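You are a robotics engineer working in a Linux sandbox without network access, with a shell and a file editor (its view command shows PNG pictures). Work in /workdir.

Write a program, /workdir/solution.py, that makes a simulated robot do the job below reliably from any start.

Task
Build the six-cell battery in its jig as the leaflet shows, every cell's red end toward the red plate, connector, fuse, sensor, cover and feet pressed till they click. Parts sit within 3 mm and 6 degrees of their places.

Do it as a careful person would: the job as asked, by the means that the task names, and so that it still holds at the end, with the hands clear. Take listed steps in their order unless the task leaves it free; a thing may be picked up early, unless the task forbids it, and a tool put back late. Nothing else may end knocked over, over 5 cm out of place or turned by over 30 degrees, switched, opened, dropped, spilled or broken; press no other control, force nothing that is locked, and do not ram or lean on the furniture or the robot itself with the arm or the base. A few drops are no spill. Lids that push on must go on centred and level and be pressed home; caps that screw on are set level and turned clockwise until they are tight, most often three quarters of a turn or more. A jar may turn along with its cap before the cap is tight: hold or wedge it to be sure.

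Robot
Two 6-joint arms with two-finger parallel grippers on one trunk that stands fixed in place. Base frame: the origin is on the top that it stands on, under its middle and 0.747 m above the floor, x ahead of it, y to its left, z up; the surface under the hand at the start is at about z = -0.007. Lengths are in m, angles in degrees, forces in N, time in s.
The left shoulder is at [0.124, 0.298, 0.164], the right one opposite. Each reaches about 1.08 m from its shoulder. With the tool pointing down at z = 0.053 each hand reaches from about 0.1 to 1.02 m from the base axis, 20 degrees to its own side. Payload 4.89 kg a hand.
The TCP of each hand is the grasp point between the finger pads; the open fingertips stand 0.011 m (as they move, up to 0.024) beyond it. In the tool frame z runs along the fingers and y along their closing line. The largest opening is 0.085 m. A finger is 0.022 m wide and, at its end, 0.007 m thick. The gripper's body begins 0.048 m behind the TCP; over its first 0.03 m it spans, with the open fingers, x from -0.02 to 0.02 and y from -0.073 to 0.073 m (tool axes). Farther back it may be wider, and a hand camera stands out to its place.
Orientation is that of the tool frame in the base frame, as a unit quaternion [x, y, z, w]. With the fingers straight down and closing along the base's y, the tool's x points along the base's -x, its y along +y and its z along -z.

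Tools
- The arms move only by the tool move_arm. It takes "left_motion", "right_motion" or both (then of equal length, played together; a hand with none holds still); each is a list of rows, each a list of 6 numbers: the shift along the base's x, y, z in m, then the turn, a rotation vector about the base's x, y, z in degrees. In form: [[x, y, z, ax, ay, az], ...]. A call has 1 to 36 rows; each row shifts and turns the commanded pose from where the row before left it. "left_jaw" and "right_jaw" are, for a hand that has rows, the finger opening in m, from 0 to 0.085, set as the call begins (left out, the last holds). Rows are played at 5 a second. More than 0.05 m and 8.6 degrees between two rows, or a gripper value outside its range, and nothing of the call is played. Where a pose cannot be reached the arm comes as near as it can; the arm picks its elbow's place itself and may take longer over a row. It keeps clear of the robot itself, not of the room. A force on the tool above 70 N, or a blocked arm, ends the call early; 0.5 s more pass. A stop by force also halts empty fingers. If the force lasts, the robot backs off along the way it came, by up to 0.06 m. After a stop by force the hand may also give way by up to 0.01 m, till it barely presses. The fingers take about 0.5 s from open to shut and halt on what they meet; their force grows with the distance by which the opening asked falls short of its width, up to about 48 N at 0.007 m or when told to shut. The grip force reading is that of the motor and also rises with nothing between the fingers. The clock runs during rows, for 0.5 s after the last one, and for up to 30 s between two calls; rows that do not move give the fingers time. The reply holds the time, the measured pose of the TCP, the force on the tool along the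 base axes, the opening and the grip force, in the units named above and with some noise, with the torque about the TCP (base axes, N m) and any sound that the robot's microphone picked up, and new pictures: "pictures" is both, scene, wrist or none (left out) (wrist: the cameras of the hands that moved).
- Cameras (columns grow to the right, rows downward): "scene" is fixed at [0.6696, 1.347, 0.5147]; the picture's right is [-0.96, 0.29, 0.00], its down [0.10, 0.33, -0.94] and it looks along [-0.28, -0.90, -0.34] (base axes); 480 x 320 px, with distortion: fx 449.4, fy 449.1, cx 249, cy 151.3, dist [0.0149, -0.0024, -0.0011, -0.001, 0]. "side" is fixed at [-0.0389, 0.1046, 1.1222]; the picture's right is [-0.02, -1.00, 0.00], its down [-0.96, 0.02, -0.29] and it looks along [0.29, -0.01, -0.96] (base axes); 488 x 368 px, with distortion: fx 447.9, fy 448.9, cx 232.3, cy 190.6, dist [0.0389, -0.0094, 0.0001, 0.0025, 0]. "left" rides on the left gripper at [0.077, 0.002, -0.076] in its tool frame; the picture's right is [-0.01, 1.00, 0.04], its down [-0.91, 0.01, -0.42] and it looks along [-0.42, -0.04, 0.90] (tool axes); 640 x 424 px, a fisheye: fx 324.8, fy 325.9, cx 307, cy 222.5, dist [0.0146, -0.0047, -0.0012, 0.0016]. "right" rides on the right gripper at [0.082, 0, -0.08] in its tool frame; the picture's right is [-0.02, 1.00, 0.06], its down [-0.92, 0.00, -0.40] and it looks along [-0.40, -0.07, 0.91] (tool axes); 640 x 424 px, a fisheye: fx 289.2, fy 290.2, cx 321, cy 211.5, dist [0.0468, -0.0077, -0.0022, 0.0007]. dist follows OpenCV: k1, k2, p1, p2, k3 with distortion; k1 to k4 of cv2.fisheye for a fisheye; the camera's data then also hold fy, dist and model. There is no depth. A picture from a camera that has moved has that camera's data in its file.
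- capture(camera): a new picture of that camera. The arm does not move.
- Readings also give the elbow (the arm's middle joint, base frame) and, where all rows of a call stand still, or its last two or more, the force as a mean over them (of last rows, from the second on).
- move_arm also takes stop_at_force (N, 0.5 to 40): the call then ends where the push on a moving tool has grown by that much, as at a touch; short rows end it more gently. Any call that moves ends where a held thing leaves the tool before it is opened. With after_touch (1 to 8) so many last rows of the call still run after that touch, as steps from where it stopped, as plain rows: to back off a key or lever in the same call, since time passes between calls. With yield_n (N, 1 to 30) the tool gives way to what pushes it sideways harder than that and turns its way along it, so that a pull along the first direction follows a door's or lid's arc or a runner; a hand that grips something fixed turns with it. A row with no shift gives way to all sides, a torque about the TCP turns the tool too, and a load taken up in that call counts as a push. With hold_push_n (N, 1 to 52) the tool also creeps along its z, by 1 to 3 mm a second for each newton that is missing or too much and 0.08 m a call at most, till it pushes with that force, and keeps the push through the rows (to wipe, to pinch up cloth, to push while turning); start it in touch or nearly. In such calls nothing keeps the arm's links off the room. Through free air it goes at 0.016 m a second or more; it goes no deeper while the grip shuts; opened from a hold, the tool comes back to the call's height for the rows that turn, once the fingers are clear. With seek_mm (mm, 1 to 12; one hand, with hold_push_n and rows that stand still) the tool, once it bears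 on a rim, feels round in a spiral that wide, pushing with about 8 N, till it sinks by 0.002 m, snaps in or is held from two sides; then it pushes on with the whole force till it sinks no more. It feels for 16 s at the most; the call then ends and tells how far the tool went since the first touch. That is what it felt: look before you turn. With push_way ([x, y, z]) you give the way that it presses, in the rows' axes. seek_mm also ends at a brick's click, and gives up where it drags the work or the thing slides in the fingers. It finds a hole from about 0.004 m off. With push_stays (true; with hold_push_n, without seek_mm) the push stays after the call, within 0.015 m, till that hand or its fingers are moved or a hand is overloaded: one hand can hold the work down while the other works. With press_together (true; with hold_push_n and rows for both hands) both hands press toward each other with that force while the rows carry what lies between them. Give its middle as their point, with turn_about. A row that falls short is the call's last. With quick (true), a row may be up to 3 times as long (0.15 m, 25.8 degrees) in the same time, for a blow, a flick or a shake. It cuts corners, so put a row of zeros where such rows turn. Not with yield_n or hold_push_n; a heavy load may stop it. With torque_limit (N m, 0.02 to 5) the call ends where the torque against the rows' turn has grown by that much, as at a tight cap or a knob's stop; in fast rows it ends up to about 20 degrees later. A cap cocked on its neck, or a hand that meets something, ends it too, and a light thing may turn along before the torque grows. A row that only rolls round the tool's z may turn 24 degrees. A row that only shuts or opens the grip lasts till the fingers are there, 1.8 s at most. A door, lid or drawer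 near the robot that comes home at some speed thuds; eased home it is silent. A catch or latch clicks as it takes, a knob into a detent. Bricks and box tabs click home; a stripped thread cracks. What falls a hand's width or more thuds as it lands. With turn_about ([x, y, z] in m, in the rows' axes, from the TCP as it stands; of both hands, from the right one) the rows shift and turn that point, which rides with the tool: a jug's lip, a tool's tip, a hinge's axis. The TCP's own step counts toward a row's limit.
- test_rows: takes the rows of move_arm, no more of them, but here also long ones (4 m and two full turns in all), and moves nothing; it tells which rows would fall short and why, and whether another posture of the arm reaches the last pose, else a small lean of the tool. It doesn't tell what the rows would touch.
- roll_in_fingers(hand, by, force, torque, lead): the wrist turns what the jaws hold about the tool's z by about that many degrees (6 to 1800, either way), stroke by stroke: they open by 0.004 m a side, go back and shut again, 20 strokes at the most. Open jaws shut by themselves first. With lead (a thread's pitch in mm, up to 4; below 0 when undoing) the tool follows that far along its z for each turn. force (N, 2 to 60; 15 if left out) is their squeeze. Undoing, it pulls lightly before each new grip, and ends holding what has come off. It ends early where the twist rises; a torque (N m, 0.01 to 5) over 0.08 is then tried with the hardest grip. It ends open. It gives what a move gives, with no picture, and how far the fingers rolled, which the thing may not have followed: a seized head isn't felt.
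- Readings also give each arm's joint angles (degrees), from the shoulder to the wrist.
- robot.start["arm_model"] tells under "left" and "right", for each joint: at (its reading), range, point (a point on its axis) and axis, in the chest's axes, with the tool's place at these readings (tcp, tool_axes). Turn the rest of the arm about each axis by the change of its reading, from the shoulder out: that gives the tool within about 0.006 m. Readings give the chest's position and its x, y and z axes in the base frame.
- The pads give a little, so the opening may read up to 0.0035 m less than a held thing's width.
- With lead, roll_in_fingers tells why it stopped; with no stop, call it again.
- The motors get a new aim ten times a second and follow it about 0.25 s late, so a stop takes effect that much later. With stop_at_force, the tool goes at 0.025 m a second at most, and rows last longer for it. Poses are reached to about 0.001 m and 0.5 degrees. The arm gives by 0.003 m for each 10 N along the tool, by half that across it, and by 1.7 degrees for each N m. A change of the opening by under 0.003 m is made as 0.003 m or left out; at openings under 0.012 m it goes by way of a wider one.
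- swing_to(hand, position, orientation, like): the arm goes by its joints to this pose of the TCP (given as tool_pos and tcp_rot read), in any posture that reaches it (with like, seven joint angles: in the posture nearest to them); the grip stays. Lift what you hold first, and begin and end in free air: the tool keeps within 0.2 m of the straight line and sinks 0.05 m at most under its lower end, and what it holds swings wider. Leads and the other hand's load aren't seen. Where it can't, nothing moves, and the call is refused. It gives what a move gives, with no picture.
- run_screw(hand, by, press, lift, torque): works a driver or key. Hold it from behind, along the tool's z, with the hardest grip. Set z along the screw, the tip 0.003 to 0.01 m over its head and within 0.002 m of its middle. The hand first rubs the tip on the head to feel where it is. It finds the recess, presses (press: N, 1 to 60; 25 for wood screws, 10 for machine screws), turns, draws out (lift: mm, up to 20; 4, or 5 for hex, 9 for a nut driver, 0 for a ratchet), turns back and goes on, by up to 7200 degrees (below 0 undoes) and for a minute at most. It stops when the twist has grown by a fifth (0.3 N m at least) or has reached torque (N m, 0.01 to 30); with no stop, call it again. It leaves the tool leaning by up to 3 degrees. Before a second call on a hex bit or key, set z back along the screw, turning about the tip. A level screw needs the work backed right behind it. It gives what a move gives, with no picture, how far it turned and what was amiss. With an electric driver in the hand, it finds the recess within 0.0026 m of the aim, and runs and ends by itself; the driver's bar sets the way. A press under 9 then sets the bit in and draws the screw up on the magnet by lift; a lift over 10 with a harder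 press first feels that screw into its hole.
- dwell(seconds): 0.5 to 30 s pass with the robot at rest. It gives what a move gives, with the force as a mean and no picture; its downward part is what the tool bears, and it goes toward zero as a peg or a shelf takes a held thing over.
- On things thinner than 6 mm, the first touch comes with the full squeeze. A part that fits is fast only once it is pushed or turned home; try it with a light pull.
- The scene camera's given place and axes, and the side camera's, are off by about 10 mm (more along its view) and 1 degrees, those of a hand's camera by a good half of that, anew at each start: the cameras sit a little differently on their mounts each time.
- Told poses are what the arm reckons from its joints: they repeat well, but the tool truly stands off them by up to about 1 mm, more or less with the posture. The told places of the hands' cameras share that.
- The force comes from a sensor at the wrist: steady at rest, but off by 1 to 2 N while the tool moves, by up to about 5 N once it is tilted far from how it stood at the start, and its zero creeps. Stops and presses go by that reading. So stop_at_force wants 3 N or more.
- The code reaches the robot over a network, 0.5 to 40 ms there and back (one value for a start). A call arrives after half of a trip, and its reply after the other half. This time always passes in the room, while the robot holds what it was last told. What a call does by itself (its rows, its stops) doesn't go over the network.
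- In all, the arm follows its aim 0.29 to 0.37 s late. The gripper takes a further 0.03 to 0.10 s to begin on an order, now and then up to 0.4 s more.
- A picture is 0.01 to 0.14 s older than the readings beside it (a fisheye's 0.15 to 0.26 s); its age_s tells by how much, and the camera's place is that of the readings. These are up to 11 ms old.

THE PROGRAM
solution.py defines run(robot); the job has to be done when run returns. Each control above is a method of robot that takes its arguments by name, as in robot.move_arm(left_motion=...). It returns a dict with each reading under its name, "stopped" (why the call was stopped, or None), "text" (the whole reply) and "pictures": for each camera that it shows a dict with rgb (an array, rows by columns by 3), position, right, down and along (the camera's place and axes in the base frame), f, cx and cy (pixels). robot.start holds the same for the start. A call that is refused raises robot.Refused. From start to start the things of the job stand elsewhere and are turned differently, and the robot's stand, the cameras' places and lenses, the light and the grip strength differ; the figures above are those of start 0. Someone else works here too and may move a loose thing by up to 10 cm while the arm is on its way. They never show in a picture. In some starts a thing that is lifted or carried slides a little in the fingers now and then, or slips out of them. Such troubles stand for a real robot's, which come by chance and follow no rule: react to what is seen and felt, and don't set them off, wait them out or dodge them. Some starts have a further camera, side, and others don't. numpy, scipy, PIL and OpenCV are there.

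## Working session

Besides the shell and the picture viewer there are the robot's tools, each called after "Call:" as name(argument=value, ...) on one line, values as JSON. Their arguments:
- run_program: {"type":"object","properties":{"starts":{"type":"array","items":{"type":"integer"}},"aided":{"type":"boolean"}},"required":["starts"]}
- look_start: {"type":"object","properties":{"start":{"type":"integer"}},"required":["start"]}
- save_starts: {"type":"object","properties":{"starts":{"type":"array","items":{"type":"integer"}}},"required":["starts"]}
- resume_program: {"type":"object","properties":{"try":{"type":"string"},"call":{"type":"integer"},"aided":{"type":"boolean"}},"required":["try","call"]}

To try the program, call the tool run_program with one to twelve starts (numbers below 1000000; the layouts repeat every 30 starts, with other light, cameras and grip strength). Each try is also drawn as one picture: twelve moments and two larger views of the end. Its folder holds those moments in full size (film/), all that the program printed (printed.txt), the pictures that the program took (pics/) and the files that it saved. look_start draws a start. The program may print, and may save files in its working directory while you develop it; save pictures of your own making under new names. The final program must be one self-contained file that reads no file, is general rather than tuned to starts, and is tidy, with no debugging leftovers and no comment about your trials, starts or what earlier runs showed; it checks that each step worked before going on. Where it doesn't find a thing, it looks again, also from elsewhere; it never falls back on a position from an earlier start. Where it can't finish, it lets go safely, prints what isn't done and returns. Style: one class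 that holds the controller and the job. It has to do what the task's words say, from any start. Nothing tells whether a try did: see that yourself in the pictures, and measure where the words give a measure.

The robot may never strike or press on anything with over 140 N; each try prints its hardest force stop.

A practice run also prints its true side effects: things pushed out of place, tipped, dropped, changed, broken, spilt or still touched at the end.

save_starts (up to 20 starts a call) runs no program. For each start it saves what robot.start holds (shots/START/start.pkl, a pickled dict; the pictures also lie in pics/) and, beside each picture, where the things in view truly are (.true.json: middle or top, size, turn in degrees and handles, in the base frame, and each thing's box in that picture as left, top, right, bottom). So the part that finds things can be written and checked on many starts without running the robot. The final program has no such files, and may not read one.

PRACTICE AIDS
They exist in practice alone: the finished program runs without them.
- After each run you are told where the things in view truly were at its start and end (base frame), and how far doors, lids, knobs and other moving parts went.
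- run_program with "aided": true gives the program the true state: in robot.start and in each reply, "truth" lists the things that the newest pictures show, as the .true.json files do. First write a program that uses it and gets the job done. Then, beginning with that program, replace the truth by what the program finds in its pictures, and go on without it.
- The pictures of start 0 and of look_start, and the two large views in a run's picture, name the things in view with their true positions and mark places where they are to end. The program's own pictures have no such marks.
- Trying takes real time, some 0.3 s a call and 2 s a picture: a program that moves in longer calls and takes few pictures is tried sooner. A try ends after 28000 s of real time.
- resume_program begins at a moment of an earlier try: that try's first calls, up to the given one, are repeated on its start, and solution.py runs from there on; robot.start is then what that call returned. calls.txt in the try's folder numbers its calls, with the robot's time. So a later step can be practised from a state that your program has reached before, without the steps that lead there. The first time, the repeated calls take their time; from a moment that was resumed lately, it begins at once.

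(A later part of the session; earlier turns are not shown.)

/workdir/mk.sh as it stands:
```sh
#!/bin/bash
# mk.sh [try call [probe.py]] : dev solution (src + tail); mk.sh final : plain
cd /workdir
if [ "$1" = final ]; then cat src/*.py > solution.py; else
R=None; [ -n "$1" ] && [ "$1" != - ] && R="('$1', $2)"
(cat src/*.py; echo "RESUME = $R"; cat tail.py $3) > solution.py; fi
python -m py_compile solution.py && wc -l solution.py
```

Call:
run_program(starts=[30,32,35], aided=true)

```text
start 30: the program ran to its end; ended at 510 s after 420 calls; force stops 0; side effects: none; picture: runs/011_start30/film.png
truly, at the start (base frame, m): battery shell middle [0.549, 0.39, 0.006], turned 153.0 degrees; minus plate middle [0.433, 0.182, 0.001], turned -5.0 degrees; link plate middle [0.336, 0.498, 0.007], turned -177.0 degrees; link plate middle [0.22, 0.351, 0.001], turned -22.0 degrees; plus plate middle [0.408, 0.55, 0.007], turned -7.0 degrees; battery cell middle [0.186, 0.032, 0.001], turned 56.0 degrees; battery cell middle [0.106, -0.259, 0.001], turned 149.0 degrees; battery cell middle [0.503, -0.368, 0.001], turned 53.0 degrees; battery cell middle [0.328, -0.097, 0.007], turned 44.0 degrees; battery cell middle [0.259, -0.329, 0.007], turned 75.0 degrees; battery cell middle [0.47, -0.072, 0.006], turned 82.0 degrees; protection board middle [0.12, -0.106, 0.001], turned 149.0 degrees; battery connector middle [0.187, 0.151, -0.004], turned -98.0 degrees; thermal fuse middle [0.495, 0.06, -0.004], turned -139.0 degrees; heat sensor middle [0.168, -0.042, -0.004], turned 91.0 degrees; battery cover middle [0.386, 0.404, 0.005], turned 75.0 degrees
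truly, at the end (base frame, m): battery shell middle [0.33, 0.109, 0.011], turned -92.0 degrees; minus plate middle [0.329, 0.21, 0.013], turned 88.0 degrees; link plate middle [0.324, 0.076, 0.017], turned 88.0 degrees; link plate middle [0.326, 0.143, 0.013], turned -92.0 degrees; plus plate middle [0.321, 0.009, 0.013], turned 88.0 degrees; battery cell middle [0.186, 0.032, 0.001], turned 56.0 degrees; battery cell middle [0.106, -0.259, 0.001], turned 149.0 degrees; battery cell middle [0.503, -0.368, 0.001], turned 53.0 degrees; battery cell middle [0.328, -0.097, 0.007], turned 44.0 degrees; battery cell middle [0.259, -0.329, 0.007], turned 75.0 degrees; battery cell middle [0.47, -0.072, 0.006], turned 82.0 degrees; protection board middle [0.119, -0.108, 0.001], turned 149.0 degrees; battery connector middle [0.187, 0.151, -0.004], turned -98.0 degrees; thermal fuse middle [0.495, 0.06, -0.004], turned -139.0 degrees; heat sensor middle [0.168, -0.042, -0.004], turned 91.0 degrees; battery cover middle [0.386, 0.404, 0.005], turned 75.0 degrees
board: the fingers didn't close on the board
board: the fingers didn't close on the board
board: the fingers didn't close on the board
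board: the fingers didn't close on the board
EXC                ~~~^^^^^^^^^^^^
  File "solution.py", line 1391, in pick
    raise RuntimeError(f"the fingers didn't close on the {part.kind.name}")
RuntimeError: the fingers didn't close on the board

start 32: the program ran to its end; ended at 215 s after 146 calls; force stops 0; side effects: none; picture: runs/011_start32/film.png
truly, at the start (base frame, m): battery shell middle [0.432, 0.364, 0.009], turned 52.0 degrees; minus plate middle [0.184, 0.235, 0.002], turned 50.0 degrees; link plate middle [0.34, 0.394, 0.008], turned -145.0 degrees; link plate middle [0.222, 0.158, 0.002], turned 167.0 degrees; plus plate middle [0.249, 0.42, 0.002], turned -36.0 degrees; battery cell middle [0.21, -0.053, 0.002], turned 78.0 degrees; battery cell middle [0.278, -0.09, 0.002], turned -162.0 degrees; battery cell middle [0.435, 0.112, 0.002], turned 135.0 degrees; battery cell middle [0.469, -0.43, 0.002], turned -144.0 degrees; battery cell middle [0.257, -0.369, 0.008], turned -68.0 degrees; battery cell middle [0.385, -0.467, 0.002], turned -115.0 degrees; protection board middle [0.438, -0.028, 0.002], turned 106.0 degrees; battery connector middle [0.297, -0.178, 0.003], turned -2.0 degrees; thermal fuse middle [0.11, -0.108, -0.003], turned -49.0 degrees; battery cover middle [0.318, 0.543, 0.003], turned 170.0 degrees; rubber foot middle [0.556, -0.3, 0.001], turned 104.0 degrees
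truly, at the end (base frame, m): battery shell middle [0.328, 0.062, 0.012], turned -100.0 degrees; minus plate middle [0.204, 0.222, -0.004], turned -157.0 degrees; link plate middle [0.34, 0.394, 0.008], turned -145.0 degrees; link plate middle [0.222, 0.158, 0.002], turned 167.0 degrees; plus plate middle [0.249, 0.42, 0.002], turned -36.0 degrees; battery cell middle [0.21, -0.053, 0.002], turned 78.0 degrees; battery cell middle [0.278, -0.09, 0.002], turned -162.0 degrees; battery cell middle [0.435, 0.112, 0.002], turned 135.0 degrees; battery cell middle [0.469, -0.43, 0.002], turned -144.0 degrees; battery cell middle [0.257, -0.369, 0.008], turned -68.0 degrees; battery cell middle [0.385, -0.467, 0.002], turned -115.0 degrees; protection board middle [0.438, -0.028, 0.002], turned 106.0 degrees; battery connector middle [0.297, -0.178, 0.003], turned -2.0 degrees; thermal fuse middle [0.11, -0.108, -0.003], turned -49.0 degrees; battery cover middle [0.318, 0.543, 0.003], turned 170.0 degrees; rubber foot middle [0.381, -0.091, 0.001], turned -40.0 degrees
minus plate: the right arm stopped short: stopped in row 7 (right hand): the held thing left the tool; the commanded pose is now the measured one
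minus plate: the minus plate wasn't where it had been seen
minus plate: there is no way to take the minus plate
minus plate: there is no way to take the minus plate
EXC               ~~~^^^^^^^^^^^^
  File "solution.py", line 1498, in advance
    raise RuntimeError(f"there is no way to take the {part.kind.name}")
RuntimeError: there is no way to take the minus plate

start 35: the program ran to its end; ended at 459 s after 362 calls; force stops 0; side effects: none; picture: runs/011_start35/film.png
truly, at the start (base frame, m): battery shell middle [0.397, 0.311, 0.011], turned 79.0 degrees; minus plate middle [0.643, 0.278, 0.004], turned -163.0 degrees; link plate middle [0.221, 0.338, 0.004], turned -71.0 degrees; link plate middle [0.45, 0.109, 0.004], turned -67.0 degrees; plus plate middle [0.35, 0.435, 0.01], turned -27.0 degrees; battery cell middle [0.151, -0.038, 0.005], turned 166.0 degrees; battery cell middle [0.109, -0.101, 0.005], turned -73.0 degrees; battery cell middle [0.192, 0.068, 0.005], turned -64.0 degrees; battery cell middle [0.522, -0.292, 0.005], turned -76.0 degrees; battery cell middle [0.368, -0.481, 0.005], turned 16.0 degrees; battery cell middle [0.215, -0.285, 0.011], turned 111.0 degrees; protection board middle [0.356, -0.352, 0.011], turned -15.0 degrees; battery connector middle [0.405, -0.161, 0.006], turned -27.0 degrees; thermal fuse middle [0.28, -0.226, 0.006], turned -61.0 degrees; heat sensor middle [0.515, -0.39, 0.0], turned -137.0 degrees; battery cover middle [0.558, 0.378, 0.006], turned 85.0 degrees
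truly, at the end (base frame, m): battery shell middle [0.343, 0.058, 0.015], turned -99.0 degrees; minus plate middle [0.355, 0.165, 0.017], turned 81.0 degrees; link plate middle [0.343, 0.094, 0.017], turned -99.0 degrees; link plate middle [0.332, 0.024, 0.017], turned 81.0 degrees; plus plate middle [0.321, -0.047, 0.017], turned -99.0 degrees; battery cell middle [0.151, -0.038, 0.005], turned 166.0 degrees; battery cell middle [0.109, -0.101, 0.005], turned -73.0 degrees; battery cell middle [0.192, 0.068, 0.005], turned -64.0 degrees; battery cell middle [0.522, -0.292, 0.005], turned -76.0 degrees; battery cell middle [0.368, -0.481, 0.005], turned 16.0 degrees; battery cell middle [0.215, -0.285, 0.011], turned 111.0 degrees; protection board middle [0.356, -0.353, 0.011], turned -9.0 degrees; battery connector middle [0.405, -0.161, 0.006], turned -27.0 degrees; thermal fuse middle [0.28, -0.226, 0.006], turned -61.0 degrees; heat sensor middle [0.515, -0.39, 0.0], turned -137.0 degrees; battery cover middle [0.558, 0.378, 0.006], turned 85.0 degrees
board: the fingers didn't close on the board
board: the fingers didn't close on the board
board: the fingers didn't close on the board
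board: the fingers didn't close on the board
EXC                ~~~^^^^^^^^^^^^
  File "solution.py", line 1391, in pick
    raise RuntimeError(f"the fingers didn't close on the {part.kind.name}")
RuntimeError: the fingers didn't close on the board
```

```bash
cd /workdir; cut -c1-260 runs/011_start30/log.txt | head -90; tail -1 runs/011_start30/log.txt; grep -A12 "== minus" runs/011_start32/log.txt | cut -c1-220 | head -20
```

```text
52 70s stock cover [386 403] 0.82; shell [549 390] 0.62; cell [186  30] 0.66; cell [ 258 -330] 0.60; cell [ 502 -369] 0.65; cell [ 106 -260] 0.58; cell [470 -72] 0.57; cell [328 -97] 0.54; plus  [407 549] 0.54; fuse [496  59] 0.69; senso [168 -43] 0.57; minus 
52 70s scale 0.9429 level -7.5 jig [329.7 109.4   2.5] -92.4 offset [-0.5  0.1 -0.4]
52 70s == foot [319.9  85.9   9.7] wall 100
56 110s   examined up [0. 0. 1.] 
56 110s   plan left seat None w 13/25 tilt 0>0 tip [0.  0.  0.9] merit 3.04 [442.7  99.7  -0.3]
60 128s   confirmed [ 0.3  0.3  0.  -0.   0.  -0.1] 
64 132s   lower None err [ 0.5 -0.5  0.4]
66 134s      l {'left_jaw': 0.0052} [320.4  85.2  35.7] F [-0.3 -0.1  0.3] open 12.2/31 
70 137s   load [ 0.7  0.   0.   0.  -0.1  0. ] sup 0.8 
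72 141s      l {'stop_at_force': 4.5} [443.4  98.6  26.3] F [-0.3 -0.5  0.2] open 12.2/31 {'stopped': "stopped in row 8 (left hand): the force on the tool changed by as much as was asked; the commanded pose now lies on the row's line, as far along as the tool 
72 141s   lower 0.6 err [0.2 0.  0.6]
74 142s      l {'left_jaw': 0.0172} [443.4  98.6  26.2] F [-0.4 -0.4 -0.2] open 16.7/0 
76 144s == shell [549.6 390.3   6.4] wall 148
80 153s   examined up [0. 0. 1.] est-true [0.9 0.3 1.8] yaw 0 tilt 2
80 153s   plan left seat 0 w 55/67 tilt 2>0 tip [ 0.   0.  -6.6] merit 3.11 [329.7 109.4  11.4]
82 158s   confirmed [-0.3  0.3 -0.  -0.  -0.  -0. ] est-true [0.6 0.6 1.8] yaw 0 tilt 2
86 162s   lower None err [-0.5 -0.3 -0.1]
88 164s      l {'left_jaw': 0.0467} [550.  390.2  21.6] F [-0.9 -0.3  0.2] open 54.7/37 
96 175s   load [ 0.6 -0.2 -0.  -0.2 -0.1 -0.1] sup 0.69 est-true [0.4 0.5 2.3] yaw -0 tilt 0
96 175s   jig [-0.2 -0.1  0.2 -0.  -0.   0. ] shell 
100 178s      l {'stop_at_force': 4.5} [330.1 108.5  28.6] F [-1.  -0.7 -0.6] open 54.7/36 {'stopped': "stopped in row 6 (left hand): the force on the tool changed by as much as was asked; the commanded pose now lies on the row's line, as far along as the tool
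100 178s   lower 3.2 err [-0.1  0.4  3.2]
104 180s   load [ 0.2 -0.1 -0.  -0.2 -0.6  0. ] sup 0.72 est-true [-0.3  0.4  1.5] yaw -0 tilt 0
104 180s   jig [ 0.  -0.1  0.  -0.  -0.   0. ] shell 
108 183s      l {'stop_at_force': 4.5} [330.9 108.9  29.8] F [-1.2  1.7  1.3] open 54.7/37 {'stopped': "stopped in row 5 (left hand): the force on the tool changed by as much as was asked; the commanded pose now lies on the row's line, as far along as the tool
108 183s   lower 4.6 err [0.4 1.2 4.6]
112 185s   load [-0.2 -0.  -0.  -0.2 -0.   0. ] sup 0.72 est-true [-0.4  0.7  1.5] yaw -0 tilt 1
112 185s   jig [-0.1 -0.2 -0.1 -0.1 -0.   0. ] shell 
116 187s      l {'stop_at_force': 4.5} [330.9 107.6  29.9] F [0.1 0.7 0.4] open 54.7/36 {'stopped': "stopped in row 5 (left hand): the force on the tool changed by as much as was asked; the commanded pose now lies on the row's line, as far along as the tool go
116 187s   lower 4.9 err [ 0.5 -0.2  4.9]
120 189s   load [-0.4 -0.   0.  -0.2 -1.  -0. ] sup 0.75 est-true [-0.4 -0.3  1.5] yaw 0 tilt 1
120 189s   jig [-0.1 -0.2  0.  -0.  -0.   0. ] shell 
124 192s      l {'stop_at_force': 4.5} [330.4 107.4  30. ] F [-0.6  2.   0.6] open 54.7/37 {'stopped': "stopped in row 5 (left hand): the force on the tool changed by as much as was asked; the commanded pose now lies on the row's line, as far along as the tool
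124 192s   lower 4.9 err [-0.1 -0.6  4.9]
128 194s   load [ 0.  -0.  -0.  -0.2 -0.7 -0. ] sup 0.76 est-true [-0.2  0.   1.9] yaw -0 tilt 1
128 194s   jig [-0.1 -0.2 -0.  -0.  -0.   0. ] shell 
132 197s      l {'stop_at_force': 4.5} [330.1 108.1  27.7] F [-0.1  0.4 -0.1] open 54.7/37 {'stopped': "stopped in row 5 (left hand): the force on the tool changed by as much as was asked; the commanded pose now lies on the row's line, as far along as the tool
132 197s   lower 2.6 err [-0.4  0.2  2.6]
134 198s      l {'left_jaw': 0.0587} [330.4 107.9  27.7] F [-0.6 -0.2 -0.3] open 58.9/0 
140 204s   lower None err [-0.1 -0.1 -3. ]
142 205s      l {'hold_push_n': 10} [331.6 108.3  34.8] F [1.  0.  6.4] open 0.0/43 
144 206s      l {'hold_push_n': 25} [332.  108.3  32.4] F [-0.5  3.  24.1] open 0.0/42 
148 209s      l {'left_jaw': 0.085} [327.9 109.3  74.4] F [-0.5 -0.1 -0.6] open 84.7/0 
150 210s == minus plate [433.5 181.3   0.5] wall 203
154 219s   examined up [-0.  0.  1.] est-true [ 0.3 -0.4 -0.5] yaw -90 tilt 0
154 219s   plan left seat 0 w 5/17 tilt 0>0 tip [0. 0. 1.] merit 3.11 [328.7 210.3  12.4]
156 223s   confirmed [ 0.2  0.1 -0.  -0.  -0.   0.4] est-true [ 0.5 -0.4 -0.5] yaw -89 tilt 0
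160 227s   lower None err [-1.8  0.4 -8.1]
162 229s      l {'left_jaw': 0.0} [432.7 181.9  17.9] F [1.1 0.2 1.9] open 4.9/50 
170 236s   load [-0.3 -0.  -0.   0.  -0.3 -0. ] sup 0.82 est-true [ 0.8  0.2 -0.2] yaw -90 tilt 0
170 236s   jig [-0.1  0.1  1.1 -0.  -0.   0.1] shell [ 0.1 -0.1  0. ]
174 238s      l {'stop_at_force': 4.5} [326.9 210.1  38.3] F [-0.4 -0.4  0.6] open 4.9/50 {'stopped': "stopped in row 3 (left hand): the force on the tool changed by as much as was asked; the commanded pose now lies on the row's line, as far along as the tool 
174 238s   lower -1.2 err [-1.5 -0.1 -1.2]
178 240s   load [ 0.  -0.  -0.   0.  -0.1 -0. ] sup 0.86 est-true [ 1.1  0.2 -0.5] yaw -90 tilt 0
178 240s   jig [ 0.2  0.2  1.   0.  -0.   0.1] shell [ 0.3 -0.1  0.1]
182 244s   lower None err [-0.5  0.7  0.3]
184 245s      l {'left_jaw': 0.0087} [328.4 211.2  39.9] F [-0.8  0.  -0.1] open 8.0/0 
190 250s      l {'stop_at_force': 4.5} [328.5 210.8  45.3] F [-0.6 -0.1  0.3] open 0.0/43 {'stopped': "stopped in row 10 (left hand): the force on the tool changed by as much as was asked; the commanded pose now lies on the row's line, as far along as the tool
190 250s   lower -0.6 err [-0.9  0.5 -0.6]
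192 251s      l {'hold_push_n': 10} [329.1 210.8  45.1] F [ 0.3 -0.2  8.3] open 0.0/43 
194 252s      l {'hold_push_n': 25} [329.  210.7  45.1] F [-6.6  1.7 25.1] open 0.0/43 
198 255s      l {'left_jaw': 0.085} [329.  210.5  75.8] F [-0.1  0.  -1.2] open 85.1/0 
200 256s == link plate [220.4 350.    0.5] wall 239
206 268s   examined up [ 0. -0.  1.] est-true [ 0.8 -0.4 -0.5] yaw 89 tilt 0
206 268s   plan right seat 0 w 5/17 tilt 0>0 tip [0. 0. 1.] merit 2.81 [326.2 143.1  12.4]
208 273s   confirmed [-0.3 -0.7  0.  -0.  -0.   0.5] est-true [ 0.5 -1.1 -0.5] yaw 90 tilt 0
212 277s   lower None err [-0.1 -0.1  0.5]
214 279s      r {'right_jaw': 0.0} [219.9 350.   25.8] F [-0.4 -0.3  0.3] open 4.9/50 
222 285s   load [-0.9 -0.  -0.   0.  -0.7  0. ] sup 0.79 est-true [ 0.3 -0.9 -0.6] yaw 90 tilt 1
222 285s   jig [-0.1 -0.5  0.8 -0.  -0.  -0. ] shell [ 0.9 -0.4  0. ]
226 289s   lower None err [-0.   0.6  0.8]
228 290s      r {'right_jaw': 0.0087} [325.5 143.1  39.3] F [-0.2 -0.6 -0.3] open 8.0/0 
234 295s      r {'stop_at_force': 4.5} [326.  142.7  44.7] F [ 0.2 -0.5  0.8] open 0.0/43 {'stopped': "stopped in row 11 (right hand): the force on the tool changed by as much as was asked; the commanded pose now lies on the row's line, as far along as the too
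234 295s   lower -0.2 err [-0.3  0.3 -0.2]
236 296s      r {'hold_push_n': 10} [326.  143.   44.3] F [-1.3 -1.1  9.4] open 0.0/43 
238 298s      r {'hold_push_n': 25} [326.1 143.8  44. ] F [-4.3 -3.6 25.1] open 0.0/43 
242 300s      r {'right_jaw': 0.085} [325.8 141.   72.6] F [-0.8 -0.7 -0.4] open 84.7/0 
244 301s == link plate [335.8 496.7   6.5] wall 273
250 316s   examined up [ 0. -0.  1.] est-true [ 0.4 -0.7 -0.5] yaw -91 tilt 0
250 316s   plan left seat 1 w 5/17 tilt 0>0 tip [0. 0. 1.] merit 3.10 [324.   75.7  12.4]
256 330s   confirmed [-0.2  0.2  0.  -0.  -0.   0.6] est-true [ 0.2 -0.5 -0.5] yaw -90 tilt 0
260 334s   lower None err [-0.9  0.3 -8.4]
262 336s      l {'left_jaw': 0.0} [335.8 497.7  23.6] F [-0.1 -0.3  0.1] open 4.9/50 
268 341s      l {} [324.4  75.6  38. ] F [-3.2  2.2 12.6] open 4.9/49 
270 342s      l {} [324.4  75.5  37.9] F [-3.2  1.9 12.3] open 4.9/50 
270 342s   load [ 1.2 -0.   0.   0.   0.6 -0.1] sup 0.87 est-true [-1.4 -0.4 -0.3] yaw -90 tilt 0
270 342s   jig [-0.3  0.4  0.4 -0.1 -0.   0.1] shell [ 1.  -0.6  0. ]
272 344s      l {} [324.3  75.6  37.8] F [-5.3  0.7 17.8] open 4.9/49 
274 345s      l {'stop_at_force': 4.5} [324.3  75.5  38.2] F [-1.8  0.7  2.7] open 4.9/50 {'stopped': "stopped in row 3 (left hand): the force on the tool changed by as much as was asked; the commanded pose now lies on the row's line, as far along as the tool 
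274 345s   lower 0.5 err [-1.4 -0.2  0.5]
420 510s done wall 420 cpu 69
96 147s == minus plate [184.4 235.5   1.3] wall 172
100 154s   examined up [-0. -0.  1.] est-true [-0.3  0.8 -0.7] yaw 90 tilt 0
100 154s   plan right seat 0 w 5/17 tilt 0>0 tip [0.  0.  1.2] merit 2.91 [340.9 164.   13.2]
104 167s   confirmed [ 0.7  0.1 -0.   0.  -0.  -0.1] est-true [ 0.5  1.  -0.7] yaw 90 tilt 0
108 170s   lower None err [ 0.1 -0.   0.8]
110 172s      r {'right_jaw': 0.0} [184.3 236.1  26.2] F [-0.1  0.1  0.3] open 5.2/52 
114 175s      r {} [236.3 218.   83.7] F [-0.5  0.3 -0.3] open 0.0/43 {'stopped': 'stopped in row 7 (right hand): the held thing left the tool; the commanded pose is now the measured one', 'stopped in row 7 (right hand)'
114 175s !! minus plate: the right arm stopped short: stopped in row 7 (right hand): the held thing left the tool; the commanded pose is now the measured one
116 176s      r {'right_jaw': 0.008} [236.1 218.   83.7] F [-0.5  0.3 -0.5] open 8.0/0 
118 177s == minus plate [236.3 217.8  58.8] wall 193
126 189s stock minus [204 222] 0.62 MISSING []
126 189s !! minus plate: the minus plate wasn't where it had been seen
128 191s      r {'right_jaw': 0.085} [295.3 143.9 234.3] F [ 0.7 -0.1 -0.7] open 85.2/0 
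130 192s == minus plate [204.8 222.9  -4.4] wall 205
134 199s   examined up [0. 1. 0.] est-true [ 0.6  0.5 -0.4] yaw 90 tilt 90
134 199s !! minus plate: there is no way to take the minus plate
136 202s      r {'right_jaw': 0.085} [224.1 232.9  68.9] F [ 0.  -0.3 -1.1] open 85.2/0 
138 203s == minus plate [204.6 222.5  -4.4] wall 215
142 211s   examined up [0. 1. 0.] est-true [ 0.6  0.6 -0.4] yaw 90 tilt 90
142 211s !! minus plate: there is no way to take the minus plate
```

```bash
cd /workdir && wc src/*.py tail.py mk.sh && ls
```

```text
  219  1427 10245 src/a_kin.py
  172  1323  9886 src/b_shape.py
  108  1041  7321 src/c_parts.py
  266  1921 15075 src/d_vis.py
  180  1224 10650 src/e_robot.py
  175  1260 11219 src/f_bench.py
  146  1061  9150 src/g_find.py
  101   731  6462 src/h_plan.py
  168   811  8022 src/i_job.py
   90   726  5585 tail.py
    7    64   340 mk.sh
 1632 11589 93955 total
__pycache__
all_src.py
cal.pkl
cal0.npy
cal2.pkl
cal3.pkl
dev.py
jig0.npy
mk.sh
mont.py
old
par.sh
pics
probes
runs
shell0.npy
shots
show.py
solution.py
src
start0
t1.py
t2.py
t3.py
t_bench.py
t_find.py
t_plan.py
tail.py
truth.py
v
```

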